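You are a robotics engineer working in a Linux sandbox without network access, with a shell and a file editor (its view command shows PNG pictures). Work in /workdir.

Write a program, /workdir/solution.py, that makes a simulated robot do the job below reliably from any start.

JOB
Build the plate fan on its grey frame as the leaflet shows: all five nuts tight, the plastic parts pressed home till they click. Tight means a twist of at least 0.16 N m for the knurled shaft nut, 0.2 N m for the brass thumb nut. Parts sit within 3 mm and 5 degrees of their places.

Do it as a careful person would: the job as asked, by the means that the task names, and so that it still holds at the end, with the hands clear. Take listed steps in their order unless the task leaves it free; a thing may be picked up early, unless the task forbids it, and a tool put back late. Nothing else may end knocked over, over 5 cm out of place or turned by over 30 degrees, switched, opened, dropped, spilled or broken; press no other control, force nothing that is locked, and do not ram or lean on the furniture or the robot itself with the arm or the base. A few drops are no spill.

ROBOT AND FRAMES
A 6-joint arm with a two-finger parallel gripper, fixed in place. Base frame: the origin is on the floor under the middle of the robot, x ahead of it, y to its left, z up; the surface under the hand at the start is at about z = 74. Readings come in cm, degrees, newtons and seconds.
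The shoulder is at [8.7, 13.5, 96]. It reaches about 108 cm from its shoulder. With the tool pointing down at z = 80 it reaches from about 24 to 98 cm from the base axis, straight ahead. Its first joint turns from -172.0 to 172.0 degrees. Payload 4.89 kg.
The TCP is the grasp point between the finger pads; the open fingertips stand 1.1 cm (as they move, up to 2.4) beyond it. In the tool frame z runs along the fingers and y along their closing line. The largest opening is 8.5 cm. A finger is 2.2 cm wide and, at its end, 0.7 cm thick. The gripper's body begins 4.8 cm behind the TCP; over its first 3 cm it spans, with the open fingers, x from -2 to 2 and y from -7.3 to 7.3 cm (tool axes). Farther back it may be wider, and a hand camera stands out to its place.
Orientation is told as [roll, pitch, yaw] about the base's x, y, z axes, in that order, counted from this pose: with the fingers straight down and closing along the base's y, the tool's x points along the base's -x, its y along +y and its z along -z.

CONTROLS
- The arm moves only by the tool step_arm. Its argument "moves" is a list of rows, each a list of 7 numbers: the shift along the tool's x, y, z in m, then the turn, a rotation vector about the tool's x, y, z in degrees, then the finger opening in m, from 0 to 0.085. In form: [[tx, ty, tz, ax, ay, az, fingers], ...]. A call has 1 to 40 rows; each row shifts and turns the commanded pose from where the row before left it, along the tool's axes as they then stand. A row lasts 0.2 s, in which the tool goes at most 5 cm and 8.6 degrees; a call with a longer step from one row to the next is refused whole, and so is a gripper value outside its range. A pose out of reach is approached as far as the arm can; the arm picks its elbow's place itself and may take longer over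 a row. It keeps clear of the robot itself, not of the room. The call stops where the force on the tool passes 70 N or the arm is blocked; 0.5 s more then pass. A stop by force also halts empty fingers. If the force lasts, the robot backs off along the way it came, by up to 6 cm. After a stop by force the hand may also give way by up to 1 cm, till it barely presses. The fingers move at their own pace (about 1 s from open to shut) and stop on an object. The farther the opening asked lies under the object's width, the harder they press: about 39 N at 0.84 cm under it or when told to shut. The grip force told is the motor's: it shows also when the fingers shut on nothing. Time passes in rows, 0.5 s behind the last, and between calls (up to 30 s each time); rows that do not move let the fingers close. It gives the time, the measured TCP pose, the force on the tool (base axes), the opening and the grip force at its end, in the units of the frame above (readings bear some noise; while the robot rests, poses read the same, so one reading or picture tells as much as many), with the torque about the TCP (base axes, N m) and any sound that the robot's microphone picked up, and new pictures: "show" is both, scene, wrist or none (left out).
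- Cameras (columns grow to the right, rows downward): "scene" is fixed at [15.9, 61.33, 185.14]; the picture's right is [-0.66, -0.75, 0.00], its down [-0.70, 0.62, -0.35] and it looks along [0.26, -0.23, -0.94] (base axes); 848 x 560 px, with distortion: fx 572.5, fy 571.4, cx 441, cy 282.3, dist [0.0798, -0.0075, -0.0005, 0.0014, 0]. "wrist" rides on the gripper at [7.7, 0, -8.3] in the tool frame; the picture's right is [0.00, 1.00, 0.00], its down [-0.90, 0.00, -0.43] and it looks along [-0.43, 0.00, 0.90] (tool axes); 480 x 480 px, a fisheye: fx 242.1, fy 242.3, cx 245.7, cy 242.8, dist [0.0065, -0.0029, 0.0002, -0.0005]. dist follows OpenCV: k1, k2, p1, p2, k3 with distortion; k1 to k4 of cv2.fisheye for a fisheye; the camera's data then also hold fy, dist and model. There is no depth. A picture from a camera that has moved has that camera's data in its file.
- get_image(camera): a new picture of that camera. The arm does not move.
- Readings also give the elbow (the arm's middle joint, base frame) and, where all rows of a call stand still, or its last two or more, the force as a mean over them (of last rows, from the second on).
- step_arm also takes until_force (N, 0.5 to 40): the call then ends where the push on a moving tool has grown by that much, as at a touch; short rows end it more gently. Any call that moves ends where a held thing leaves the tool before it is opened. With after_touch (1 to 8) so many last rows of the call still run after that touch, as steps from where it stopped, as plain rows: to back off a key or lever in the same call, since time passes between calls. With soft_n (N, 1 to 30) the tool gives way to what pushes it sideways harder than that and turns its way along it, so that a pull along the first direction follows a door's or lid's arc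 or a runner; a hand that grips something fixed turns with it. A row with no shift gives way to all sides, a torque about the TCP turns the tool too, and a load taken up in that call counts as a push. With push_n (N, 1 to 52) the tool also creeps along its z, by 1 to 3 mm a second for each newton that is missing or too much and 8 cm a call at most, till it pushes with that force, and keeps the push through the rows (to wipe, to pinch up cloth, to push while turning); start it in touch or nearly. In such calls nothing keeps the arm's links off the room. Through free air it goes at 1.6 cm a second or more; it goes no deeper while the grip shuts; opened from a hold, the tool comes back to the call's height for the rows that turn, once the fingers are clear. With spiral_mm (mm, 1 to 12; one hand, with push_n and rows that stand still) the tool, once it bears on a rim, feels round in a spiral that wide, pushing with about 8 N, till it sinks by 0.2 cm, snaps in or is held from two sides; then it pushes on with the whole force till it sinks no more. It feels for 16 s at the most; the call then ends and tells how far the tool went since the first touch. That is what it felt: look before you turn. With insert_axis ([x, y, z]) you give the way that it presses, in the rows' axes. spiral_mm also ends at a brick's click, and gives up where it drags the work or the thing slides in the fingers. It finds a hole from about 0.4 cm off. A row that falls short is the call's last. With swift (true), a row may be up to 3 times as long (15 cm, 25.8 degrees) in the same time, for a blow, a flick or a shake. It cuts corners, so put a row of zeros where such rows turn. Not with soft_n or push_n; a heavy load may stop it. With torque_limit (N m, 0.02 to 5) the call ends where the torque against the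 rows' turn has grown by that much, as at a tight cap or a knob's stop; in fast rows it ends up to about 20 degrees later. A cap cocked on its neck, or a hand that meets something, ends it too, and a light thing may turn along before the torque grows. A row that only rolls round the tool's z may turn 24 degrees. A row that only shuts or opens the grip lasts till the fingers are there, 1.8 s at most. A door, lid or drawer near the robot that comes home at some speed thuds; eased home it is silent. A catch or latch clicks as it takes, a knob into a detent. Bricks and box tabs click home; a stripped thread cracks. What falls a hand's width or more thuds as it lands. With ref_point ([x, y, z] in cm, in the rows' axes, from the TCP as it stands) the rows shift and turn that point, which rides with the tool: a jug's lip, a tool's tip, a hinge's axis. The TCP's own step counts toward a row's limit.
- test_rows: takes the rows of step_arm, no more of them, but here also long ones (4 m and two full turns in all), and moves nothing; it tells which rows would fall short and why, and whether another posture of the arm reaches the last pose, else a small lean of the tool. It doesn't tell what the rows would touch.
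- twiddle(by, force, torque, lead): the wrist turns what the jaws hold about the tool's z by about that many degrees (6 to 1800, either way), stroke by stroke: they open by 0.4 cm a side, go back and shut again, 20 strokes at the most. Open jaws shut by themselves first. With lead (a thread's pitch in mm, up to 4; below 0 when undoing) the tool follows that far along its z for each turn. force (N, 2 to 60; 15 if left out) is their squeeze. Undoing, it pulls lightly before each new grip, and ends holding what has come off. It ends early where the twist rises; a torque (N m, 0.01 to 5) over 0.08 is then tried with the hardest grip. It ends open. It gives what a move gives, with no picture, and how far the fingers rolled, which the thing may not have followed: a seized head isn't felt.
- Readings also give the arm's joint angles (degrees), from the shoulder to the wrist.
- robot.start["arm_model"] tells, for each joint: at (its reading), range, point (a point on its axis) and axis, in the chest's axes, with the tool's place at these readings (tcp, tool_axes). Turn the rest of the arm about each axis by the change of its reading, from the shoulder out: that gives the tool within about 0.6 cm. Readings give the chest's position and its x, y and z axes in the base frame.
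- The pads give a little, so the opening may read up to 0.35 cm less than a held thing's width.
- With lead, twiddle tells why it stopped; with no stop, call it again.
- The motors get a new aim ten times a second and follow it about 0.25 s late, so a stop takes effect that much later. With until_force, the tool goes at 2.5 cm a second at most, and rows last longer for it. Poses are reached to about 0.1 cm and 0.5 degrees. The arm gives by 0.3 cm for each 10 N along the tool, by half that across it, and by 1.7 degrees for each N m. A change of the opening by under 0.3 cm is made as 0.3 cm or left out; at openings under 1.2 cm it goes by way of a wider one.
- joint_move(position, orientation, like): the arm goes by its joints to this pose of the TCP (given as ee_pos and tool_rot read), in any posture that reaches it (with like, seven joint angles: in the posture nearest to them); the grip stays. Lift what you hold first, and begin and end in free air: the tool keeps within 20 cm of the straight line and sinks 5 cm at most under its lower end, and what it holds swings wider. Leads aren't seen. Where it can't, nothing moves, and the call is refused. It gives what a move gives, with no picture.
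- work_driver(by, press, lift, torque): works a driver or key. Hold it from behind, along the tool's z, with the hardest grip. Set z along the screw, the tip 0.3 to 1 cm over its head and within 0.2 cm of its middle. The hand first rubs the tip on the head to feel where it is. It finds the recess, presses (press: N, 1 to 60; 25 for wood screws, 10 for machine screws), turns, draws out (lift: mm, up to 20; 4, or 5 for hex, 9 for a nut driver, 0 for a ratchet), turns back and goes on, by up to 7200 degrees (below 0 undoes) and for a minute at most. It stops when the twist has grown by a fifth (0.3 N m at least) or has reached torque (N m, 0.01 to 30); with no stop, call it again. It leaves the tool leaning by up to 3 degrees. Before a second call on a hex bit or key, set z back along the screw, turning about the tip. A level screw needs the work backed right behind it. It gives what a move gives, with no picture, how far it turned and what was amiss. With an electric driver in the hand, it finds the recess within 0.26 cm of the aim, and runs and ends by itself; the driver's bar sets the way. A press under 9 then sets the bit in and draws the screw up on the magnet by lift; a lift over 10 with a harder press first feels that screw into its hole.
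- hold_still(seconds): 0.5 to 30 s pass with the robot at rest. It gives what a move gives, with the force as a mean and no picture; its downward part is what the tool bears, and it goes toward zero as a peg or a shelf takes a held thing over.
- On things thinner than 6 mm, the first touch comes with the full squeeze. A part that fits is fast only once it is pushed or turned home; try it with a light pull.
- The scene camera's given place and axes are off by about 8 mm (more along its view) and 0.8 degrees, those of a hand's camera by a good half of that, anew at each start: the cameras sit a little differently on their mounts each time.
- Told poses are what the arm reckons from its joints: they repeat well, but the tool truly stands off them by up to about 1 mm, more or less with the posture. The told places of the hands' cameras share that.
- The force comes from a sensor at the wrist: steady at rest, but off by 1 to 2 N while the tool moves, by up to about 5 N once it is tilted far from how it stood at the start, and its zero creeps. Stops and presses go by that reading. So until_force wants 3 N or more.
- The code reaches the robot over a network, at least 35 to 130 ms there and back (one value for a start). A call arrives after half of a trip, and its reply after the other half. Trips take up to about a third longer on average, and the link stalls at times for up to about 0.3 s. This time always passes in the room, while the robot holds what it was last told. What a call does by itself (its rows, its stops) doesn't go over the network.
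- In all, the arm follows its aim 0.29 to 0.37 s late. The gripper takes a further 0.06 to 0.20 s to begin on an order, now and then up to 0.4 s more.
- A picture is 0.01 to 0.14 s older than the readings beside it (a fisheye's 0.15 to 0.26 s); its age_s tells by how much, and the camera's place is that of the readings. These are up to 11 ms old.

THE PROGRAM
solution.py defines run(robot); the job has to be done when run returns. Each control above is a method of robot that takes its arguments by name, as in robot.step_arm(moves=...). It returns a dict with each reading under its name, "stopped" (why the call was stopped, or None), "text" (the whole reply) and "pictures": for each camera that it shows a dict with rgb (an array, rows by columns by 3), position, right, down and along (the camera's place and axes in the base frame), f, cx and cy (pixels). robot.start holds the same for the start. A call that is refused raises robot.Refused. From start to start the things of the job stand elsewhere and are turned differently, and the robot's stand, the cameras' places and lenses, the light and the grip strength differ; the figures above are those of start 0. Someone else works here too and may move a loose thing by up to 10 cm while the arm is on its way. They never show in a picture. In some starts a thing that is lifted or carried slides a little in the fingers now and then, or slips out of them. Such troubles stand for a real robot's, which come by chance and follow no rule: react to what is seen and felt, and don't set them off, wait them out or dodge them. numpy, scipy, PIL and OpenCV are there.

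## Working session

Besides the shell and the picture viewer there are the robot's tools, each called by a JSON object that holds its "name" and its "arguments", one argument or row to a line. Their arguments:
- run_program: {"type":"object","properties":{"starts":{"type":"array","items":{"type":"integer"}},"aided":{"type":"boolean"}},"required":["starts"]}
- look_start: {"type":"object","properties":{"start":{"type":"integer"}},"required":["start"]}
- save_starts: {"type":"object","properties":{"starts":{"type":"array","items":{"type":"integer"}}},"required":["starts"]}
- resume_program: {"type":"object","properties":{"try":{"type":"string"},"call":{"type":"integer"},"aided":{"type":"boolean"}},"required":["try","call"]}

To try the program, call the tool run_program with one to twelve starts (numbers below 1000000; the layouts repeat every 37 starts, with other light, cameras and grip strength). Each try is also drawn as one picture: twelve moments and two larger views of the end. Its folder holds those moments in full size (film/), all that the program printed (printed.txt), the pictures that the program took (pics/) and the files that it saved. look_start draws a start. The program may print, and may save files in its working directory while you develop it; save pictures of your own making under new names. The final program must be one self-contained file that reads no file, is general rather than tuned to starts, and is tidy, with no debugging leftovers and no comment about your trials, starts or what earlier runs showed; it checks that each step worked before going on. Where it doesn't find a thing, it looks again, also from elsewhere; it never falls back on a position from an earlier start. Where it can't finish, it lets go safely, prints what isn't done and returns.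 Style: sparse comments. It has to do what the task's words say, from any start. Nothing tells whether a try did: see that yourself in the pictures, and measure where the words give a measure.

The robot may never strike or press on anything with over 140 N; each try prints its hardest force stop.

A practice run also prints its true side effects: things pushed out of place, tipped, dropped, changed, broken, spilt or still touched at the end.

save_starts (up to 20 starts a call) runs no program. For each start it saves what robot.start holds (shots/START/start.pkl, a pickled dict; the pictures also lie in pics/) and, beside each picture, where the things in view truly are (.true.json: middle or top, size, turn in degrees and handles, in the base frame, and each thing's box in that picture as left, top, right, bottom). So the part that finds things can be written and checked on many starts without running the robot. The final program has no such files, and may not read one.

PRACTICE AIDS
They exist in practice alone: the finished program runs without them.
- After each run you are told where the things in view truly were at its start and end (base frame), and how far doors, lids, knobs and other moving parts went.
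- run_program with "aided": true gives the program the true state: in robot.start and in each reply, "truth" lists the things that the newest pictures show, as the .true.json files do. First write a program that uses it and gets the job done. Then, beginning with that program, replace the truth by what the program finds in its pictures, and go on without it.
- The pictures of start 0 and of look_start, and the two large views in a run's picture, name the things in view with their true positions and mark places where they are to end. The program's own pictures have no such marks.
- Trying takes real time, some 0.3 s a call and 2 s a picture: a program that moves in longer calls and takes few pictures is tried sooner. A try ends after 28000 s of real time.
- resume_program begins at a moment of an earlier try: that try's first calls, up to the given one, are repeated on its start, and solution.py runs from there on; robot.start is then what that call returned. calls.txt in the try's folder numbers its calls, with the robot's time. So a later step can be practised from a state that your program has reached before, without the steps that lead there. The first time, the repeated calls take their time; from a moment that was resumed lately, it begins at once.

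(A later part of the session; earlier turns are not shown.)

```bash
cd /workdir/dev; cat src/c_view.py
```

```text
class View:
    """One picture. A hand camera's place is the TCP plus a lever, its axes the told ones turned by a twist."""

    def __init__(self, picture, arm=None, mount=None):
        self.picture = picture
        self.told = np.array([picture["right"], picture["down"], picture["along"]], float)
        self.axes, self.pos = self.told, np.array(picture["position"], float)
        rgb = picture["rgb"].astype(np.float32)
        self.usable = np.ones(rgb.shape[:2], np.uint8)
        if arm is not None:
            self.tcp, self.tool = arm.pos, arm.rot
            self.remount(mount)
            self.mask_hand(arm.gap)
        soft = cv2.blur(rgb, (5, 5))
        green = (soft[..., 1] > 1.3 * soft[..., 0]) & (soft[..., 1] > 1.12 * soft[..., 2]) & (soft[..., 1] > 45)
        mat = np.median(soft[green], axis=0) if green.mean() > 0.02 else MAT
        self.rgb = rgb * np.float32(np.divide(MAT, mat))

    def remount(self, mount):
        self.pos = self.tcp + mount[:3] @ self.told
        self.axes = Rotation.from_rotvec(mount[3:6], degrees=True).as_matrix().T @ self.told

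    def mask_hand(self, gap):
        rows, cols = np.indices(self.usable.shape)
        self.usable[np.hypot(cols - self.picture["cx"], rows - self.picture["cy"]) > 1.05 * self.picture["f"]] = 0
        for box in hand_points(gap)[:-2]:
            self.usable[self.region(self.tcp + box @ self.tool.T)] = 0
        self.usable = cv2.erode(self.usable, np.ones((5, 5), np.uint8))

    def region(self, points, margin=0):
        """The pixels that a convex thing with these points covers."""
        mask = np.zeros_like(self.usable)
        cv2.fillConvexPoly(mask, cv2.convexHull(self.project(points).round().astype(np.int32)), 1)
        return cv2.dilate(mask, np.ones((2 * margin + 1,) * 2, np.uint8)) > 0

    def outlines(self):
        soft = cv2.GaussianBlur(np.sqrt(np.maximum(self.rgb, 0) + 4), (0, 0), 0.9)
        return np.tanh(np.sqrt((cv2.Sobel(soft, -1, 1, 0) ** 2 + cv2.Sobel(soft, -1, 0, 1) ** 2).sum(2)) / 6)

    def project(self, points):
        p, k = self.picture, self.picture["dist"]
        x, y, z = np.moveaxis((np.asarray(points) - self.pos) @ self.axes.T, -1, 0)
        if p["model"] == "fisheye":
            r = np.hypot(x, y) + 1e-9
            t = np.arctan2(r, z)
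            scale = t * np.polyval([*k[3::-1], 1.0], np.minimum(t * t, 3.0)) / r
            u, v = x * scale, y * scale
        else:
            a, b = np.clip([x, y] / np.maximum(z, 1e-3), -1.5, 1.5)
            r2 = a * a + b * b
            scale = np.polyval([k[4], k[1], k[0], 1.0], r2)
            u = a * scale + 2 * k[2] * a * b + k[3] * (r2 + 2 * a * a)
            v = b * scale + 2 * k[3] * a * b + k[2] * (r2 + 2 * b * b)
        return np.stack([p["f"] * u + p["cx"], p["fy"] * v + p["cy"]], -1)

    def sample(self, pixels):
        """Colours at a 2-D array of pixels, and which of them show the room."""
        pixels = pixels.astype(np.float32)
        return (cv2.remap(self.rgb, pixels, None, cv2.INTER_CUBIC, borderMode=cv2.BORDER_REPLICATE),
                cv2.remap(self.usable, pixels, None, cv2.INTER_NEAREST) > 0)

    def plan(self, centre, half, height, step):
        """The picture as a map of a level plane: rows along x, columns along y."""
        points = lattice(centre, half, step) + height * UP
        return (points[..., 0], points[..., 1], *self.sample(self.project(points)))


def disc(radius):
    return cv2.getStructuringElement(cv2.MORPH_ELLIPSE, (2 * radius + 1,) * 2)


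def hull(mask, margin=0):
    """The convex hull of a mask, less a margin."""
    filled = np.zeros(mask.shape, np.uint8)
    if mask.any():
        cv2.fillConvexPoly(filled, cv2.convexHull(cv2.findNonZero(np.uint8(mask))), 1)
    return cv2.erode(filled, disc(margin)) > 0


def shades(rgb):
    """Colour as its difference from the bench mat: two hues and, weighted lightly, the brightness."""
    def features(c):
        c = np.maximum(np.asarray(c, np.float32), 0)
        total = c.sum(-1) + 45
        return np.stack([(c[..., 0] - c[..., 1]) / total, (c[..., 2] - c[..., 1]) / total, 0.2 * np.log(total)], -1)
    return features(rgb) - features(MAT)


def foreign(rgb):
    """0 on the mat, even in shadow, up to 1 on anything that is not green."""
    rgb = np.maximum(rgb, 0)
    green = (rgb[..., 1] - np.maximum(rgb[..., 0], 0.8 * rgb[..., 2] + 0.2 * rgb[..., 0])) / (rgb[..., 1] + 12)
    return np.clip((0.24 - green) / 0.16, 0, 1)


def find_edges(view, points, normals, rims, reach):
    """For each model point the nearby pixel with the strongest step of its tint, and the way across the edge."""
    pixels = view.project(points)
    along = view.project(points + 0.01 * np.cross(normals, UP)) - pixels
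    along /= np.linalg.norm(along, axis=1, keepdims=True)
    across = along[:, ::-1] * (1, -1)
    across *= np.sign(((view.project(points + 0.01 * normals) - pixels) * across).sum(1))[:, None]
    steps = np.arange(-reach - 1, reach + 1.01, 0.25)
    grid = pixels[:, None, None] + steps[:, None, None] * across[:, None, None] + np.array([[-1], [0], [1]]) * along[:, None, None]
    rgb, seen = view.sample(grid.reshape(len(points), -1, 2))
    level = (rgb * rims[:, None, 7:]).sum(2).reshape(len(points), -1, 3).mean(2)
    drop = level[:, :-6] - level[:, 6:]
    best = drop.argmax(1)
    inner = np.clip(best, 1, drop.shape[1] - 2)
    before, peak, after = (drop[np.arange(len(points)), inner + i] for i in (-1, 0, 1))
    shift = steps[inner + 3] + 0.125 * (before - after) / np.minimum(before - 2 * peak + after, -1e-6)
    # A low side that faces the camera would blur into the edge above it.
    side = ((view.project(points - rims[:, 6:7] * UP) - pixels) * across).sum(1)
    expected = seen.all(1) & ((side < 0.5) | (side > 3.5))
    return pixels + shift[:, None] * across, across, expected, expected & (best == inner) & (peak > 5)


def edge_errors(view, points, edges):
    pixels, across, _, found = edges
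    return ((view.project(points[found]) - pixels[found]) * across[found]).sum(1)


def fit_rims(view, rims, pose, reaches=(5, 3, 2, 1.5), free=(0, 1, 2), hidden=None):
    """Refines pose (x, y, yaw, rise) on the picture's edges; also gives the share and number of edge points met."""
    pose, free = np.array([*pose, 0.0][:4], float), list(free)
    shown = rims if hidden is None else rims[~hidden(view, placed(rims[:, :3], pose), pose)]

    def points(change):
        moved = pose.copy()
        moved[free] += change
        return placed(shown[:, :3], moved) + moved[3] * UP

    for reach in reaches:
        edges = find_edges(view, points(0), shown[:, 3:6] @ spin(pose[2]).T, shown, reach)
        if edges[3].sum() < 10:
            return pose, 0.0, 0
        fit = least_squares(lambda c: np.r_[edge_errors(view, points(c), edges), 0.1 * c], np.zeros(len(free)),
                            loss="cauchy", f_scale=0.25 * reach)
        pose[free] += fit.x
    met = int((np.abs(edge_errors(view, points(0), edges)) < 0.7).sum())
    return pose, met / edges[2].sum(), met


def match(view, kind, centre, half, step):
    """Places (likeness, x, y, yaw) where the picture shows the kind's top face with mat round it, the best first."""
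    outer = kind.face[0][0]
    margin = 2.6 if kind is IMPELLER else 1.5
    size = int(((np.hypot(*outer) if kind.square else outer) + margin) / step) + 1
    x, y, rgb, seen = view.plan(centre, half + size * step, kind.top, step)
    image = shades(rgb) * seen[..., None]
    energy, mat = (image ** 2).sum(2), (1 - foreign(rgb)) * seen
    u, v = np.indices((2 * size + 1,) * 2) * step - size * step
    blur = max(0.5, np.linalg.norm(view.pos - at(centre, kind.top)) / view.picture["f"] / step)
    best, turn = np.zeros(x.shape, np.float32), np.zeros(x.shape)
    for yaw in np.arange(0, 180, 80 * step) if kind.square else (0.0,):
        c, s = heading(yaw)

        def beyond(extent):
            if kind.square:
                return np.maximum(np.abs(c * u + s * v) - extent[0], np.abs(c * v - s * u) - extent[1])
            return np.hypot(u, v) - extent

        face = np.zeros((*u.shape, 3), np.float32) + np.float32(MAT)
        for extent, colour in kind.face:
            face += np.clip(0.5 - beyond(extent) / step, 0, 1)[..., None] * (colour - face)
        window = np.float32(beyond(outer) < (0.0 if kind in (GUARD, IMPELLER) else 0.8))
        model = shades(cv2.GaussianBlur(face, (0, 0), blur)) * window[..., None]
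        common = sum(cv2.filter2D(image[..., i], -1, model[..., i]) for i in range(3))
        likeness = 2 * common / (cv2.filter2D(energy, -1, window) + (model ** 2).sum())
        if kind is not GUARD:
            around = np.float32(np.abs(beyond(outer) - margin + 0.5) < 0.5)
            likeness *= np.minimum(cv2.filter2D(mat, -1, around / around.sum()) / 0.62, 1)
        turn[likeness > best] = yaw
        best = np.maximum(best, likeness)
    peaks = (best > 0.6) & (best == cv2.dilate(best, np.ones((size, size), np.uint8))) & seen
    peaks &= np.hypot(x - centre[0], y - centre[1]) <= half
    return sorted(zip(best[peaks].tolist(), x[peaks], y[peaks], turn[peaks]), reverse=True)


def search_frame(view, centre, half, step, openings=0.7):
    """The frame's likeliest pose near centre: solid where its plate and ring are, mat in its openings and round it."""
    size = int(18 / step)
    u, v = np.indices((2 * size + 1,) * 2) * step - size * step
    layers = []
    for height in (0.4, 5.5):
        x, y, rgb, seen = view.plan(centre, half + size * step, height, step)
        layers.append(np.float32((2 * foreign(rgb) - 1) * seen))
    ring = np.float32(np.abs(np.hypot(u, v) - 8.05) < 0.35)
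    ring_score = cv2.filter2D(layers[1], -1, ring / ring.sum())
    best = (-1.0, None)
    for yaw in range(0, 360, 4):
        c, s = heading(yaw)
        a, b = c * u + s * v, c * v - s * u
        solid = frame_relief(a, b) > 0
        near = cv2.dilate(np.uint8(solid), np.ones((int(4 / step),) * 2, np.uint8)) > 0
        middle = np.hypot(u, v) < 7.0
        model = sum(sign * mask / mask.sum() for sign, mask in (
            (1, solid & ~middle), (-1, near & ~solid & ~middle), (openings, solid & middle), (-openings, ~solid & middle)))
        score = (cv2.filter2D(layers[0], -1, np.float32(model)) + 0.6 * ring_score) / (2.6 + 2 * openings)
        score[np.hypot(x - centre[0], y - centre[1]) > half] = -1
        i = np.unravel_index(score.argmax(), score.shape)
        best = max(best, (float(score[i]), (x[i], y[i], yaw)), key=lambda item: item[0])
    return best


def behind_frame(fitted):
    """A test for points that the frame or its fitted parts hide from a view; the guard is seen through."""
    solid = [step for step in fitted if step.kind is not GUARD]

    def hidden(view, points, pose):
        rays = view.pos - points
        rises = np.r_[np.arange(0.45, 6, 0.2), np.arange(6, 11, 0.4)]
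        samples = points[:, None] + rises[:, None] * (rays / rays[:, 2:])[:, None]
        x, y, z = np.moveaxis(local(samples, pose), -1, 0)
        return (frame_relief(x, y, solid) > z).any(1)
    return hidden


def calibrate(views, poses, mount):
    """The hand camera's mount and the frame's pose, from views of the bare frame with its pose in each."""
    rims, hidden = frame_rims(), behind_frame(())
    shown = [rims[~hidden(view, placed(rims[:, :3], pose), pose)] for view, pose in zip(views, poses)]
    state = np.r_[mount, poses[0][:3]]

    def errors(state):
        for view in views:
            view.remount(state)
        return np.concatenate([edge_errors(view, placed(r[:, :3], state[6:]), e) for view, r, e in zip(views, shown, edges)]
                              + [state[:6] - mount])

    for scale, reach in ((3.0, 2.0), (0.5, 3.0), (0.4, 2.0), (0.35, 1.5)):
        edges = [find_edges(view, placed(r[:, :3], pose) + pose[3] * UP, r[:, 3:6] @ spin(pose[2]).T, r, reach)
                 for view, r, pose in zip(views, shown, poses)]
        state = least_squares(errors, state, loss="cauchy", f_scale=scale).x
        met = (np.abs(errors(state)) < 0.7).sum() / sum(e[2].sum() for e in edges)
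        poses = [(*state[6:], 0.0)] * len(views)
    return state[:6], state[6:], met


def guard_turn(view, centre):
    """The guard's yaw, from the four arms that stand out of its rim."""
    yaws = np.arange(0.0, 90.0, 0.5)
    angles = (yaws[:, None] + (45, 135, 225, 315)).ravel()
    spots = np.multiply.outer(np.linspace(9.0, 10.7, 6), np.c_[heading(angles).T, 0 * angles]) + at(centre, 3.55)
    rgb, seen = view.sample(view.project(spots))
    dark = ((foreign(rgb) - 0.3) * seen).reshape(6, -1, 4).sum((0, 2))
    return yaws[np.convolve(np.r_[dark[-4:], dark, dark[:4]], np.ones(9), "valid").argmax()]


def fit_part(view, kind, pose, reaches=(3, 2, 1.5)):
    pose, share, _ = fit_rims(view, part_rims(kind), pose, reaches, (0, 1, 2) if kind.period else (0, 1))
    return pose[:3], share


@dataclass(eq=False)
class Find:
    kind: Kind
    pose: tuple
    likeness: float
    rival: float = 0.0    # by how much another kind fits that place better

    @property
    def rank(self):
        return self.likeness - 2 * self.rival

    @property
    def sure(self):
        return self.likeness > 0.72 and not self.rival


def identify(view, kinds, centre, half, step):
    finds = [Find(kind, (x, y, guard_turn(view, (x, y)) if kind is GUARD else yaw), likeness)
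             for kind in kinds for likeness, x, y, yaw in match(view, kind, centre, half, step)]
    for find in finds:
        find.rival = max(other.likeness - find.likeness for other in finds
                         if apart(other.pose, find.pose) < min(max(other.kind.bulk, find.kind.bulk), 8.5))
    return [find for find in finds if find.rank > 0.55]


def wide_end(blob):
    """Which way a stepped round part on its side has its wide end, along its mirror axis; None if it shows no such end."""
    blob = blob - blob.mean(0)
    spans = (blob @ heading(np.arange(0, 360, 3))).max(0)
    axis = 3 * np.argmin([np.abs(np.roll(spans, -i) - np.roll(spans[::-1], i + 1)).sum() for i in range(60)])
    along, across = (blob @ spin(axis)[:2, :2]).T
    taper = np.mean(along * across ** 2) / (along.std() * across.var())
    return axis + 180 * (taper < 0) if abs(taper) > 0.09 else None


def outlined(kind, blob):
    """A tumbled part as a box round the blob's points, its width along the axis about which it is to be rolled."""
    centre, (length, width), yaw = cv2.minAreaRect(np.float32(blob))
    wide = wide_end(blob) if kind in (ROTOR, CAP, NUT, THUMB) else None
    if wide is not None:
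        centre, yaw = blob.mean(0), wide + 180 * (kind in (NUT, THUMB))
        length, width = np.ptp(blob @ spin(yaw)[:2, :2], axis=0)
    elif (length > width) != (kind is SLEEVE or max(length, width) > 7):
        length, width, yaw = width, length, yaw + 90
    height = np.clip(np.prod(kind.size) / (length * width + 1e-3), min(kind.size), max(kind.size))
    shape = Kind(kind.name, height, (), ((length / 2, width / 2),), kind.tint, width, max(0.15, height / 2 - 1.45),
                 np.hypot(length, width) / 2, max(kind.size) - height, kind, (0, 180) if wide is None else (0,))
    return Find(shape, (*centre, yaw), 0.5)


def as_lying(kind, blob, eye):
    """The blob's points, moved along their rays to the height at which its size best fits one of the kind's sides."""
    drops = eye[2] - BENCH - np.multiply(kind.size, 1.0 if kind.square else 0.6)
    blobs = [np.float32((eye + (blob - eye) * drop / (eye[2] - blob[0, 2]))[:, :2]) for drop in drops]
    misfits = [np.abs(np.sort(cv2.minAreaRect(blobs[i])[1]) - np.sort(np.delete(kind.size, i))).sum() for i in range(3)]
    return blobs[np.argmin(misfits)]


def strays(view, kind, centre, half, covered):
    """Things on the mat, outside the covered pixels, that by size and colour could be a part of this kind, however it lies."""
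    points = lattice(centre, half + kind.bulk, 0.08) + np.mean(kind.size) / 2 * UP
    pixels = view.project(points).astype(np.float32)
    rgb, seen = view.sample(pixels)
    rgb = cv2.blur(rgb, (3, 3))
    mat = (foreign(rgb) <= 0.4) & seen
    things = np.uint8(~mat & hull(mat, 2) & (cv2.remap(covered, pixels, None, cv2.INTER_NEAREST) == 0) | ~seen)
    count, labels = cv2.connectedComponents(cv2.morphologyEx(things, cv2.MORPH_OPEN, np.ones((3, 3), np.uint8)))
    cut_off = set(np.r_[labels[0], labels[-1], labels[:, 0], labels[:, -1], labels[~seen]])
    least, middle, most = sorted(kind.size)
    finds = []
    for blob in (labels == i for i in range(1, count) if i not in cut_off):
        red, green, blue = rgb[blob].mean(0)
        coloured = (red > 1.7 * blue) == (kind.tint is WARM) and (red + green > 80 or kind is CAPACITOR)
        if coloured and blob.sum() * 0.08 ** 2 > 0.4 * least * middle:
            find = outlined(kind, as_lying(kind, points[blob], view.pos))
            short, long = sorted(find.kind.size[:2])
            if 0.75 * least < short < 1.35 * middle + 0.3 and 0.75 * middle < long < 1.35 * most + 0.3 and find.kind.width < 8:
                finds.append(find)
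    return finds


def marked(view, kind, pose):
    """How strongly anything pale, such as a screw or a tag, stands out on a square part's top."""
    x, y, rgb, _ = view.plan(pose, kind.bulk, kind.top, 0.05)
    inside = (np.abs(local(np.dstack([x, y, x]), pose)[..., :2]) < np.subtract(kind.rims[0], 0.35)).all(2)
    blue = cv2.blur(rgb[..., 2], (4, 4))[inside]
    return (blue.max() - np.median(blue)) / (np.median(blue) + 30)


def arrivals(before, after):
    """Where the later of two maps shows a thing, not blue and not a mere shadow, that the earlier does not."""
    before, after = (cv2.GaussianBlur(np.maximum(rgb, 0), (0, 0), 1) + 10 for rgb in (before, after))
    thing = (foreign(after - 10) > 0.4) & (after[..., 2] < 1.3 * after[..., 0] + 5)
    gain = np.log(after / before)
    level = gain.mean(2)
    changed = np.linalg.norm(np.sqrt(after) - np.sqrt(before), axis=2) > 1.0
    unshaded = (np.ptp(gain, axis=2) > 0.2) | (level > 0.15) | (np.hypot(*np.gradient(level)) > 0.035)
    both = np.ones(thing.shape, np.uint8)
    for mask, hole in ((changed, 12), (unshaded, 30)):
        mask = cv2.morphologyEx(np.uint8(mask & thing), cv2.MORPH_CLOSE, disc(2))
        both &= binary_fill_holes(mask) & (distance_transform_edt(1 - mask) < hole)
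    return cv2.morphologyEx(both, cv2.MORPH_OPEN, disc(2))


def carve(before, after, points, levels, relief):
    """The space over these points of the frame that two or more views show newly filled, and none empty."""
    flat = lattice((3.0, 0.0), 33, 0.12) - BENCH * UP
    filled, empty = np.zeros((2, len(levels), *relief.shape), int)
    for pair in zip(before, after):
        (old, seen_old), (new, seen_new) = (view.sample(view.project(placed(flat, frame))) for view, frame in pair)
        layers = np.dstack([seen_old & seen_new, arrivals(old, new)])
        eye = local(pair[1][0].pos, pair[1][1])
        for k, level in reversed(list(enumerate(levels))):
            cells = np.float32(eye + (points - eye) * eye[2] / (eye[2] - level) - flat[0, 0])[..., 1::-1] / 0.12
            seen, arrived = np.moveaxis(cv2.remap(layers, cells, None, cv2.INTER_NEAREST), 2, 0)
            filled[k] += seen & arrived
            empty[k] += seen > arrived
            for hidden in (np.floor(cells[relief >= level]) + corner for corner in np.ndindex(2, 2)):
                layers[(*np.clip(hidden, 0, len(flat) - 1).astype(int).T[::-1], 0)] = 0
    return (filled >= 2) & (empty == 0) & (levels[:, None, None] > relief + 0.1)


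def find_fallen(kind, before, after, fitted, loose):
    """Points in the frame's axes of the level section through a part that has fallen into, onto or against it."""
    points, levels = lattice((3.0, 0.0), 22, 0.2) - BENCH * UP, np.arange(0.3, 12.5, 0.2)
    relief = frame_relief(points[..., 0], points[..., 1], [step for step in fitted if step.kind is not GUARD])
    space, beyond = carve(before, after, points, levels, relief), beyond_frame(points)
    for find in loose:
        space &= (beyond < 0) | (np.linalg.norm(placed(points, after[0][1]) - at(find.pose, 0), axis=2) > find.kind.bulk + 0.5)
    if apart(before[0][1], after[0][1]) > 0.8:    # against a frame that has moved, all that lies round it seems new
        space &= beyond < 0
    pieces = label(space)[0]
    volumes = np.bincount(pieces.ravel()) * 0.2 ** 3 / np.prod(kind.size)
    space &= ((volumes > 0.65) & (volumes < 8))[pieces]
    depth = 0.2 * distance_transform_edt(np.pad(space, ((0, 1), (0, 0), (0, 0))))[:-1]
    depth *= pieces == pieces.flat[(depth * (beyond < 2.5)).argmax()]
    if depth.max() < 0.29 * min(kind.size):
        return None
    k, i, j = np.argwhere(depth > 0.8 * depth.max()).mean(0).round().astype(int)
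    section = points[cv2.morphologyEx(np.uint8(depth[k] > 0), cv2.MORPH_OPEN, disc(int(1.25 * min(kind.size)))) > 0]
    section = section[np.linalg.norm(section - points[i, j], axis=1) < 0.55 * np.linalg.norm(kind.size)]
    return section + levels[k] * UP if len(section) > 12 and beyond[i, j] < max(2.5, kind.bulk) else None


def hub_votes(kind, views):
    """For points of the room, how well all views agree that they are on the inner or the outer circle of the hub's top."""
    marks = []
    for view, _ in views:
        rgb = cv2.GaussianBlur(view.rgb, (0, 0), 0.7)
        if kind is GUARD:
            level = np.clip(np.log((rgb.mean(2) + 1) / 75), -0.5, 0.6)
            grey = np.clip(0.9 - 2.5 * np.ptp(rgb, axis=2) / (rgb.mean(2) + 20), -0.3, 0.5)
            mark = np.dstack([grey + level, grey - level])
        else:
            blue = cv2.dilate(np.uint8(rgb[..., 2] > 1.15 * rgb[..., 1] + 4), disc(2))
            mark = np.dstack([view.outlines() * blue] * 2)
        marks.append(np.float32((mark - 0.5) * view.usable[..., None]))
    return lambda points: sum(cv2.remap(mark, np.float32(view.project(points)), None, cv2.INTER_LINEAR)
                              for (view, _), mark in zip(views, marks))


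def find_hub(kind, before, after):
    """The middle of the hub's top and the axis of an impeller or guard that has come to lean on the frame."""
    level = np.multiply.outer((1.1, 1.5) if kind is GUARD else (2.12, 2.58), [(*heading(a), 0.0) for a in range(0, 360, 15)])

    def axes(lean):
        return Rotation.from_rotvec([*lean, 0.0]).as_matrix().T

    def misfit(state, votes):
        return -np.trace(votes(state[:3] + level @ axes(state[3:])).mean(1)) / 2

    votes, frame = hub_votes(kind, after), after[0][1]
    grid = lattice(frame, 26, 0.25)
    space = np.moveaxis([votes(grid + height * UP) for height in np.arange(0, 17, 0.25)], (0, 3), (3, 0)).copy()
    starts = []
    for lean in (0.2 * np.subtract(cell, 4) for cell in np.ndindex(9, 9) if apart(cell, (4, 4)) < 4.3):
        score = sum(layer[11 + i:i - 12, 11 + j:j - 12, 11 + k:k - 12:2] for layer, circle in zip(space, level @ axes(lean))
                    for i, j, k in np.round(circle / 0.25).astype(int))
        i, j, k = np.unravel_index(score.argmax(), score.shape)
        starts.append((score.max(), [*grid[i + 11, j + 11] + (2 * k + 11) * 0.25 * UP, *lean]))
    fits = [minimize(misfit, start, (votes,), "Nelder-Mead", options={"initial_simplex": start + 0.2 * np.eye(6, 5)})
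            for _, start in sorted(starts)[-6:]]
    best = min(fits, key=lambda fit: fit.fun)
    if best.fun > min(misfit(best.x, hub_votes(kind, before)), 0.0) - 0.6 or beyond_frame(local(best.x[:3], frame)) > kind.bulk:
        return None
    return best.x[:3], axes(best.x[3:])[2]


class Ground:
    """Where a view shows the mat, and the bench: the mat with the things that lie on it."""
    STEP = 0.3

    def __init__(self, view, centre, half):
        x, y, rgb, seen = view.plan(centre, half, 0.0, self.STEP)
        self.eye, self.corner = view.pos, np.array([x[0, 0], y[0, 0]])
        self.mat = (foreign(cv2.blur(rgb, (2, 2))) < 0.5) & seen
        self.bench = binary_fill_holes(self.mat)

    def islands(self):
        _, _, stats, middles = cv2.connectedComponentsWithStats(np.uint8(self.bench & ~self.mat))
        area = stats[1:, cv2.CC_STAT_AREA] * self.STEP ** 2
        return list(self.corner + self.STEP * middles[1:, ::-1][(area > 0.9) & (area < 400)])

    def behind(self, layer, points):
        """Whether the layer (mat or bench) is seen through each point, so that nothing else stands there."""
        drop = np.maximum(self.eye[2] - points[..., 2:], 1e-3)
        feet = self.eye[:2] + (points[..., :2] - self.eye[:2]) * (self.eye[2] - BENCH) / drop
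        cells = np.clip((feet - self.corner) / self.STEP + 1.5, 0, len(layer) + 1).astype(int)
        return np.pad(layer, 1)[cells[..., 0], cells[..., 1]]


@dataclass
class Grasp:
    pos: np.ndarray
    yaw: float
    tilt: float
    width: float
    play: float = 1.6
    cost: float = 0.0

    @classmethod
    def over(cls, xy, tips, yaw, tilt, width, **more):
        """With the fingertips' lowest edge at this height."""
        fingers = attitude(yaw, tilt)[:, 2]
        middle = at(xy, tips + 1.1 * abs(heading(tilt)[1])) + fingers * (1, 1, 0)
        return cls(middle - tip_length(width) * fingers, yaw, tilt, width, **more)

    @property
    def pose(self):
        return self.pos, self.yaw, self.tilt

    @property
    def gap(self):
        return min(8.5, self.width + self.play)

    def like(self, other):
        turn, lean = wrap(self.yaw - other.yaw, 180), abs(self.tilt) - abs(other.tilt)
        return apart(self.pos, other.pos) < 3 and abs(turn) < 25 and abs(lean) < 5


def pinches(section, tips):
    """Grasps across the section of a fallen part; the narrow way, upright and in the middle is best."""
    grasps = []
    for yaw in range(0, 360, 10):
        turned = section @ spin(yaw)
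        middle, width = (turned.min(0) + turned.max(0)) / 2, np.ptp(turned[:, 1]) + 0.1
        grasps += [Grasp.over(spin(yaw) @ (middle + (shift, 0, 0)), tips, yaw, tilt, width, play=1.0,
                              cost=25 * width + tilt ** 2 / 10 + 25 * abs(shift))
                   for tilt in (0, 10, -10, 22, -22, 35, -35) for shift in (0, 0.4, -0.4, 0.8, -0.8) if width < 7.7]
    return grasps


def hub_grasps(kind, top, axis):
    """Grasps that lean as the hub does."""
    grasps = []
    for yaw in range(0, 360, 5):
        tilt, askew = np.degrees(np.arcsin((axis @ spin(yaw))[:2]))
        if abs(askew) < 6:
            pos = top + (kind.tips - kind.top + tip_length(kind.width)) * axis
            grasps.append(Grasp(pos, yaw, tilt, kind.width, play=2.0, cost=5 * abs(askew)))
    return grasps


class Hold:
    """A part in the fingers, and how it looked there when they had shut."""

    def __init__(self, kind, pose, grasp, arm, view):
        self.kind, self.source, self.grasp, self.gap = kind, pose, grasp, arm.gap
        self.foot = arm.rot.T @ (at(pose, 0) - arm.pos) * (1, 0, 1)
        turn = pose[2] - arm.yaw
        self.turn = 90 * round(turn / 90) if kind.square else turn if kind is GUARD else 0.0
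        faces = [rim(kind.rims[0] if kind.square else kind.width / 2, kind.top, 0.0, PALE)[:, :3]]
        if kind is GUARD:
            lug = min(STUDS, key=lambda stud: apart(placed([*stud, 0.0], pose), view.pos))
            faces.append(rim(0.86, 3.55, 0.0, PALE, lug)[:, :3])
        self.marks = [np.nonzero(view.region(placed(face, pose), 3) & (view.usable > 0)) for face in faces]
        self.looks = view.outlines()
        body = rim(kind.rims[0] if kind.square else 2.1 if kind is GUARD else kind.bulk, 0.0, 0.0, PALE)[:, :3]
        self.hides = view.region(placed(np.vstack([body, body + kind.height * UP]), pose), 6)

    def slide(self, view):
        """By how many pixels it has slid in the fingers; infinite if it no longer looks the same."""
        outlines, slides = view.outlines(), []
        shifts = np.indices((49, 13)).reshape(2, -1).T - (24, 6)
        for rows, cols in self.marks:
            alike = [np.corrcoef(self.looks[rows, cols], outlines[rows + down, cols + right])[0, 1] for down, right in shifts]
            slides.append(np.abs(shifts[np.argmax(alike)]).max() if max(alike) > 0.42 else np.inf)
        return max(slides)
```

```bash
cd /workdir/dev; cat src/d_site.py; cat x_fish.py; cat t30.py; cat ev2.sh
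```

```text
class Site:
    """What is known of the bench, and the moves by which the hand looks at it."""

    def __init__(self, robot):
        self.robot, self.arm = robot, Arm(robot)
        wrist = robot.start["pictures"]["wrist"]
        lever = np.subtract(wrist["position"], self.arm.pos)
        self.camera = self.arm.rot.T @ lever
        self.mount = np.r_[np.array([wrist["right"], wrist["down"], wrist["along"]]) @ lever, 0.0, 0.0, 0.0]
        self.frame = self.hold = None
        self.fitted, self.loose, self.grounds, self.missed, self.upset = [], [], [], [], set()
        self.furniture = np.empty((0, 3))

    @property
    def hang(self):
        """How far the fingertips or the held part reach below the TCP."""
        return 3.0 if self.hold is None else -(self.arm.rot @ self.hold.foot)[2]

    @property
    def cruise(self):
        return SAFE + max(self.hang, 3.0)

    def has(self, kind):
        return any(step.kind is kind for step in self.fitted)

    def in_reach(self, points, spare=1.5):
        return self.arm.slack(np.asarray(points) * (1, 1, 0) + (BENCH + SAFE + 5) * UP) > spare

    def clearance(self, xy):
        return np.linalg.norm(self.furniture[:, :2] - xy[:2], axis=1).min(initial=np.inf)

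    def map_ground(self, *grounds):
        """Furniture, such as the leaflet and the bins, is what hides a wide patch of the bench from every view."""
        self.grounds += grounds
        points = lattice(self.frame, 60, 1.0)
        bench = self.on_bench(points)
        patches = label(cv2.morphologyEx(np.uint8(hull(bench) & ~bench), cv2.MORPH_OPEN, disc(4)))[0]
        self.furniture = points[(patches > 0) & (np.bincount(patches.ravel())[patches] > 270)]

    def lift(self):
        for _ in range(3):
            if self.arm.height < self.cruise - 0.4:
                self.arm.rise(self.cruise - self.arm.height, 1.5)

    def travel(self, pos, yaw, tilt=0.0, exact=False):
        """Up, across and, feeling for anything in the way, down."""
        self.lift()
        above = at(pos, max(self.cruise, pos[2] - BENCH))
        if not self.arm.move(above, yaw, tilt):
            return False
        if above[2] > pos[2] + 0.7 and not self.arm.rise(pos[2] + 0.6 - self.arm.aim[2], 0.5, until_force=6):
            return False
        return self.arm.move(pos, yaw, tilt, exact) if exact or above[2] > pos[2] else True

    def picture(self):
        view = View(self.robot.get_image(camera="wrist")["pictures"]["wrist"], self.arm, self.mount)
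        if self.hold is not None:
            view.usable[self.hold.hides] = 0
        return view

    def scene(self):
        return View(self.robot.get_image(camera="scene")["pictures"]["scene"])

    def look(self, xy, height, yaw=None):
        """A picture with the camera over xy, or as near to that as the arm reaches and the furniture allows."""
        arm, out = self.arm, self.arm.outward(xy)

        def clear():
            return min(map(self.clearance, (pos, pos + attitude(yaw, tilt) @ self.camera))) > 4

        for yaw, tilt in ((out, 0), (out + 155, 0), (out + 155, 25)) if yaw is None else ((yaw, 0),):
            pos = at(xy, height) - attitude(yaw, tilt) @ self.camera
            pos[2] = max(pos[2], BENCH + self.cruise)
            if arm.slack(pos, yaw, tilt) > 1.5 and clear():
                break
        pos = arm.drawn_in(pos, yaw, tilt, 1.5)
        while not clear() and apart(pos, arm.axis) > 40:
            pos[:2] -= heading(bearing_of(pos - arm.axis))
        pos[:2] += heading(bearing_of(pos - arm.axis)) * max(25 - apart(pos, arm.axis), 0.0)
        self.travel(pos, arm.outward(pos) - np.clip(arm.roll(pos, yaw), -165, 165), tilt)
        return self.picture()

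    def find_frame(self):
        """Where it last stood, else where the scene camera sees it, with the arm swung out of the way."""
        arm, guess = self.arm, self.frame
        openings = 0.0 if self.has(IMPELLER) else 0.7
        for swing in (None, -20, 50, 10, -50, None):
            if guess is not None:
                view = self.look(guess, 34)
                score, pose = search_frame(view, guess, 14, 0.3, openings)
                if score > 0.48:
                    self.frame = np.array(pose)
                    return view
            if swing is not None:
                self.travel(at(arm.axis[:2] + 40 * heading(swing), 32), swing)
            scene = self.scene()
            middle = scene.pos + scene.axes[2] * (BENCH - scene.pos[2]) / scene.axes[2][2]
            score, pose = search_frame(scene, middle, 50, 0.5, openings)
            guess = pose if score > 0.35 else None
        raise Failed("the frame was not found")

    def calibrate(self):
        for _ in range(3):
            views = [self.find_frame()]
            centre, out = self.frame[:2], self.arm.outward(self.frame)
            views += [self.look(centre, 24.5, out + turn) for turn in (-135, -45, 45, 135)]
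            views += [self.look(centre + 9 * heading(out + turn), 28, out) for turn in (-90, 90)]
            poses = [fit_rims(view, frame_rims(), search_frame(view, centre, 2.5, 0.25)[1], free=(0, 1, 2, 3),
                              hidden=behind_frame(()))[0] for view in views]
            mount, frame, met = calibrate(views, poses, self.mount)
            if met > 0.78:
                self.mount, self.frame = mount, frame
                self.map_ground(*(Ground(view, frame, 45) for view in views))
                return
        raise Failed("the frame could not be measured")

    def fit_frame(self, view, reaches=(7, 4, 2.5, 1.5)):
        pose, share, met = fit_rims(view, frame_rims(), self.frame, reaches, hidden=behind_frame(self.fitted))
        return pose[:3], share, met

    def measure_frame(self, place):
        """The frame lies loose, so it is measured anew for every part."""
        guarded = self.has(GUARD)
        for _ in range(3):
            xy = placed([*place, 0.0], self.frame) if guarded else self.frame
            out = self.arm.outward(xy)
            yaw = bearing_of(xy[:2] - self.frame[:2]) + 90 if guarded else self.frame[2]
            yaw = out + wrap(yaw - out, 180 if guarded else 90)
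            for turn in (0, 90, 180):
                pose, share, met = self.fit_frame(self.look(xy, 24.5, yaw + turn))
                if share > (0.35 if guarded else 0.65) and met > 70:
                    self.frame = pose
                    return
                if share < 0.2:
                    break
            self.frame = self.fit_frame(self.find_frame())[0]
        raise Failed("the frame could not be measured")

    def frame_views(self):
        """Pictures of the frame from five sides, each with the frame's pose."""
        views = []
        for place, turn in (((1, 0), 90), ((13, 0), 90), ((1, 12), 0), ((-11, 0), 90), ((1, -12), 0)):
            xy = placed([*place, 0.0], self.frame)
            out = self.arm.outward(xy)
            views.append(self.look(xy, 30, out + wrap(self.frame[2] + turn - out, 180)))
        pose, share, _ = max(map(self.fit_frame, views), key=lambda fit: fit[2])
        return [(view, pose if share > 0.35 else self.frame.copy()) for view in views]

    def frame_stayed(self, view, place):
        pose, share, _ = self.fit_frame(view, (3, 2, 1.5))
        return share > 0.27 and apart(*(placed([*place, 0.0], p) for p in (pose, self.frame))) < 0.35

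    def note(self, view, centre, half, step):
        kinds = {step.kind for step in LEAFLET[len(self.fitted):]}
        ground = Ground(view, centre, 55)
        finds = [find for find in identify(view, kinds, centre, half, step)
                 if beyond_frame(local(at(find.pose, 0), self.frame)) > 0 and self.clearance(find.pose) > 1.5
                 and (find.likeness > 0.72 or ground.behind(ground.bench, at(find.pose, find.kind.top)))]
        self.loose += finds
        for kind in kinds & self.upset:
            others = [find for find in self.known() if find.kind is not kind and not find.kind.upright]
            covered = self.silhouettes(view, centre, half + 12, others)
            tumbled = [find for find in strays(view, kind, centre, half, covered) if self.clearance(find.pose) > 1.5]
            self.loose += tumbled
            finds += tumbled
        return finds

    def survey(self, spacing, height):
        """Looks from above at everything that lies on the mat, and at whatever those looks bring into sight."""
        self.map_ground(Ground(self.scene(), self.frame, 75))
        spots = [spot for ground in self.grounds for spot in ground.islands()]
        done = []
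        while True:
            spots = [spot for spot in spots if 9 < apart(spot, self.frame) < 70 and apart(spot, self.arm.axis) < 111
                     and all(apart(spot, other) > spacing for other in done)]
            if not spots:
                return
            last = max(spots, key=lambda spot: bearing_of(spot - self.arm.axis[:2]))
            done.append(np.mean([spot for spot in spots if apart(spot, last) < spacing], axis=0))
            view = self.look(done[-1], height)
            self.map_ground(Ground(view, done[-1], 55))
            self.note(view, done[-1], spacing + 8, 0.0045 * height)
            spots += self.grounds[-1].islands()

    def known(self):
        """The likeliest finds, one for each place and no more of a kind than are still to be fitted."""
        left, kept = [step.kind for step in LEAFLET[len(self.fitted):]], []
        for find in sorted(self.loose, key=lambda find: -find.likeness):
            if find.sure and find.kind in left and all(apart(find.pose, other.pose) > 1.5 for other in kept):
                kept.append(find)
                left.remove(find.kind)
        return kept + [find for find in self.loose if find.kind.upright and all(apart(find.pose, other.pose) > 2 for other in kept)]

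    def relief(self, points, finds):
        """Height of the frame and of these loose parts over points of the bench."""
        x, y, _ = np.moveaxis(local(points, self.frame), -1, 0)
        heights = frame_relief(x, y, self.fitted) * 1.0
        for find in finds:
            x, y, _ = np.moveaxis(local(points, find.pose), -1, 0)
            for mask, height in part_solids(find.kind, x, y):
                heights = np.maximum(heights, mask * height)
        return heights

    def silhouettes(self, view, centre, half, finds):
        """The pixels in which a view shows the frame or these loose parts."""
        points = lattice(centre, half, 0.15).reshape(-1, 3)
        heights = self.relief(points, finds)
        mask = np.zeros_like(view.usable)
        for level in np.arange(0.0, heights.max(), 0.2):
            cols, rows = np.clip(view.project(points[heights > level] + level * UP).round().astype(int), 0, len(mask) - 1).T
            mask[rows, cols] = 1
        return cv2.dilate(mask, np.ones((5, 5), np.uint8))

    def on_bench(self, points):
        return np.any([ground.behind(ground.bench, points) for ground in self.grounds], axis=0)

    def crowding(self, grasps, part):
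        """For each grasp, how near the hand comes to known things and how much of it is in unseen space."""
        leaning = any(grasp.tilt for grasp in grasps)
        points = lattice(part, 32 if leaning else 16, 0.4).reshape(-1, 3)
        heights = self.relief(points, [find for find in self.known() if apart(find.pose, part) > 1.5])
        solid = np.vstack([(points + (heights[:, None] - down) * UP)[heights > down] for down in ((0, 2.5, 5) if leaning else (0,))])
        costs = []
        for grasp in grasps:
            boxes, rot = hand_boxes(grasp.gap), attitude(grasp.yaw, grasp.tilt)
            near = (solid - grasp.pos) @ rot
            near = near[(np.abs(near[:, :2]) < (12.5, 9.5)).all(1), None]
            aside = np.maximum(boxes[:, 0] - near, near - boxes[:, 1])[..., :2].max(2)
            danger = (np.interp(aside, (-0.6, 0, 0.5, 1.2, 2), (500, 300, 40, 4, 0))
                      * np.interp(boxes[:, 1, 2] - near[..., 2], (-1.5, 0, 0.5, 3), (0, 0.1, 0.5, 1)))
            body = grasp.pos + hand_points(grasp.gap + 1).reshape(-1, 3) * (1.15, 1.1, 1) @ rot.T
            unseen = (~self.on_bench(body[body[:, 2] < BENCH + 17])).sum()
            costs.append(danger.max(initial=0.0) + min(unseen, 100))
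        return np.array(costs)

    def easiest(self, grasps, part, limit=np.inf):
        """The least crowded and costly of the grasps that the arm reaches; those like one that has missed count as crowded."""
        arm = self.arm
        grasps = [grasp for grasp in grasps if arm.allows(*grasp.pose)]
        crowding = self.crowding(grasps, part) + [80 * sum(map(grasp.like, self.missed)) for grasp in grasps]
        for i in np.argsort(crowding + [abs(arm.roll(grasp.pos, grasp.yaw)) / 200 + grasp.cost for grasp in grasps]):
            if crowding[i] < limit and arm.reaches(*grasps[i].pose):
                return grasps[i]
        return None

    def free_spots(self, kind, near):
        """Places on the bench with room for the part and within the upright hand's reach, the best first."""
        points = lattice(self.frame, 70, 1.0)
        bench = self.on_bench(points)
        room = distance_transform_edt(bench & (self.relief(points, self.known()) == 0))
        out = np.linalg.norm(points[..., :2] - self.arm.axis[:2], axis=2)
        costs = (np.linalg.norm(points[..., :2] - near[:2], axis=2) + 2 * np.abs(out - np.clip(out, 52, 70))
                 - 8 * np.minimum(room, kind.bulk + 6) - 4 * np.minimum(distance_transform_edt(bench), 14))
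        usable = self.in_reach(points, 4) & (out > 38) & (room > kind.bulk + 1)
        spots = points[usable][np.argsort(costs[usable])]
        while len(spots):
            yield spots[0]
            spots = spots[np.linalg.norm(spots - spots[0], axis=1) > 5]

    def is_bare(self, spot, radius):
        ground = Ground(self.look(spot, 23 + radius), spot, radius + 3)
        patch = lattice(spot, radius, 0.3).reshape(-1, 3)
        patch = patch[np.linalg.norm(patch - spot, axis=1) < radius]
        return (~ground.behind(ground.mat, patch)).sum() < 2 + 0.01 * len(patch)
import fan
from fan import *
import os,pickle,time,sys
from tracer import fmt
PLAN=[[4,4,4,4,5,5],[0,2,3,4,4,5,7],[1,3,4,4,6,8,9],[4,4,7,7,10,10],[1,2,5,5,10,11,12],[3,4,5,11,13,14],[4,7,8,9,10,15],[2,5,11,12,16,17],[6,10,13,15,16,18],[4,14,16,17,18,19],[0,7,15,16,17,19],[3,9,12,16,18,19]]
KEY={'guard':'wire guard','thumb nut':'thumb'}
def drop(job,step,rng):
    arm=job.arm; pos,yaw=job.seat(step,SAFE); pos[2]=BENCH+job.cruise
    if not arm.reaches(pos-SAFE*UP*.5,yaw,0): pass
    way=arm.line(pos,yaw,rng.uniform(-6,6))
    over=[i for i,(p,r) in enumerate(way) if apart(p,job.frame)<8.5]
    i=max(0,int(rng.choice(over+[len(way)-1]))-1)
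    if rng.random()<0.35: i=int(rng.integers(0,max(1,len(way)-1)))
    way=way+[way[-1]]*3
    if rng.random()<0.5:
        p=way[i+1][0]+np.r_[rng.uniform(-2,2,2),0]; arm.move(p,yaw,rng.uniform(-6,6)); arm.fingers(job.hold.gap+1.2); arm.stay(3); return p
    while i>30:
        arm.run(way[:20]); way=way[20:]; i-=20
    rows=arm.rows(way[:i+4]); 
    for r in rows[i:]: r[6]=min(.085,(job.hold.gap+1.2)/100)
    arm.take(job.robot.step_arm(moves=rows)); arm.grip=rows[-1][6]*100; arm.stay(4)
    return way[i][0]
def pack(vs): return [dict(cam=v.picture,ee=v.tcp,rot=v.tool,gap=v.gap,mount=v.mount,frame=f,truth=v.truth) for v,f in vs]
def body(job,say,budget=4000,plans=PLAN):
    n=int(os.getcwd().split('start')[-1]); rng=np.random.default_rng(n); plan=list(plans[n%12]); t0=time.time(); J=Job
    pic=J.picture
    def picture(s):
        v=pic(s); v.gap=s.arm.gap; v.mount=s.mount; v.truth=s.robot.seen; return v
    J.picture=picture
    fv=J.frame_views
    def frame_views(s): s.lastviews=fv(s); return s.lastviews
    J.frame_views=frame_views
    fl=J.fallen
    def fallen(s,kind,before):
        r=fl(s,kind,before); key=KEY.get(kind.name,kind.name)
        tr={tuple(local(np.array(q['centre']),s.frame).round(1))+(q['tilt'],) for v,f in s.lastviews for q in v.truth or [] if key in q['name']}
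        pickle.dump(dict(name=kind.name,stage=len(s.fitted),before=pack(before),after=pack(s.lastviews)),open(f'fall{s.robot.n}.pkl','wb'))
        say('FALLEN',kind.name,'->',fmt(local(at(r[1],0),s.frame)[:2])+fmt(r[0])+f' tips {np.median([g.pos[2]-74-tip_length(g.width) for g in r[2]] or [0]):.1f}' if r else 'None','truth',fmt([t for t in tr if beyond_frame(np.array(t))<9]))
        return r
    J.fallen=fallen
    sh=J.shut
    def shut(s,kind,g):
        z=s.arm.pos[2]-g.pos[2]; gaps=[]; f=s.arm.fingers
        s.arm.fingers=lambda x:(f(x),gaps.append(s.arm.gap))
        r=sh(s,kind,g); del s.arm.fingers
        if sys._getframe(1).f_code.co_name=='take_out': say('FISH shut',fmt(g),f'rel yaw {wrap(g.yaw-s.frame[2]):.0f} cost {g.cost:.0f} crowd {s.crowding([g],g.pos)[0]:.0f} above {z:.1f} gap {gaps[0]}',str(r))
        return r
    sf=J.slide_frame
    def slide_frame(s,shift):
        f0=s.frame.copy(); sf(s,shift); say('FISH slide',fmt(shift),'went',fmt(s.frame-f0))
    J.slide_frame=slide_frame
    J.shut=shut
    ins=J.insert
    def insert(s,step):
        if len(s.fitted) in plan and s.holding():
            plan.remove(len(s.fitted)); p=drop(s,step,rng); say('DROP',step.kind.name,fmt(local(p,s.frame))); s.hold.told=1; return False
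        return ins(s,step)
    J.insert=insert
    bn=J.bring_near
    def bring_near(s,step):
        if time.time()-t0>budget or not plan and s.hold is None and step.kind not in s.upset: raise Failed('TEST OVER')
        return bn(s,step)
    J.bring_near=bring_near
    try: job.build()
    except Exception as e:
        import traceback; say('END',repr(e),'' if isinstance(e,Failed) else traceback.format_exc())
    job.withdraw()
from t17 import *
import fan,inspect
src=inspect.getsource(fan.find_hub).replace("    if best.fun >","    return best,misfit(best.x, hub_votes(kind, before)),[round(misfit(best.x,hub_votes(kind,[a])),2) for a in after]\n    if best.fun >")
exec(src,fan.__dict__)
for pat in ('031*','029*','024*'):
  for D in falls(pat,('guard','impeller')):
    kind=D['kind']; b,old,per=fan.find_hub(kind,D['b'],D['a']); q=[q for q in D['qs'] if 'sleeve' not in q['name']]; q=q[0] if q else None
    ax=Rotation.from_rotvec([*b.x[3:],0]).as_matrix()[:,2]
    print(D['id'],kind.name,round(b.fun,2),round(old,2),[float(p) for p in per],'at',local(b.x[:3],D['fr']).round(1),round(np.degrees(np.arccos(ax[2]))),'truth',q and (local(np.array(q['centre']),D['fr']).round(1),q['tilt']),q and round(np.linalg.norm(b.x[:3]-ax*kind.top/2-q['centre']),1))
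#!/bin/sh
python3 /workdir/dev/ev.py $1 | grep -v "slide view\|plan_set_down\|put_down.*True\|insert.*False\|put_down -> False\|fit_part.* 0.00$\|fit_frame" | cut -c1-${2:-110}
```

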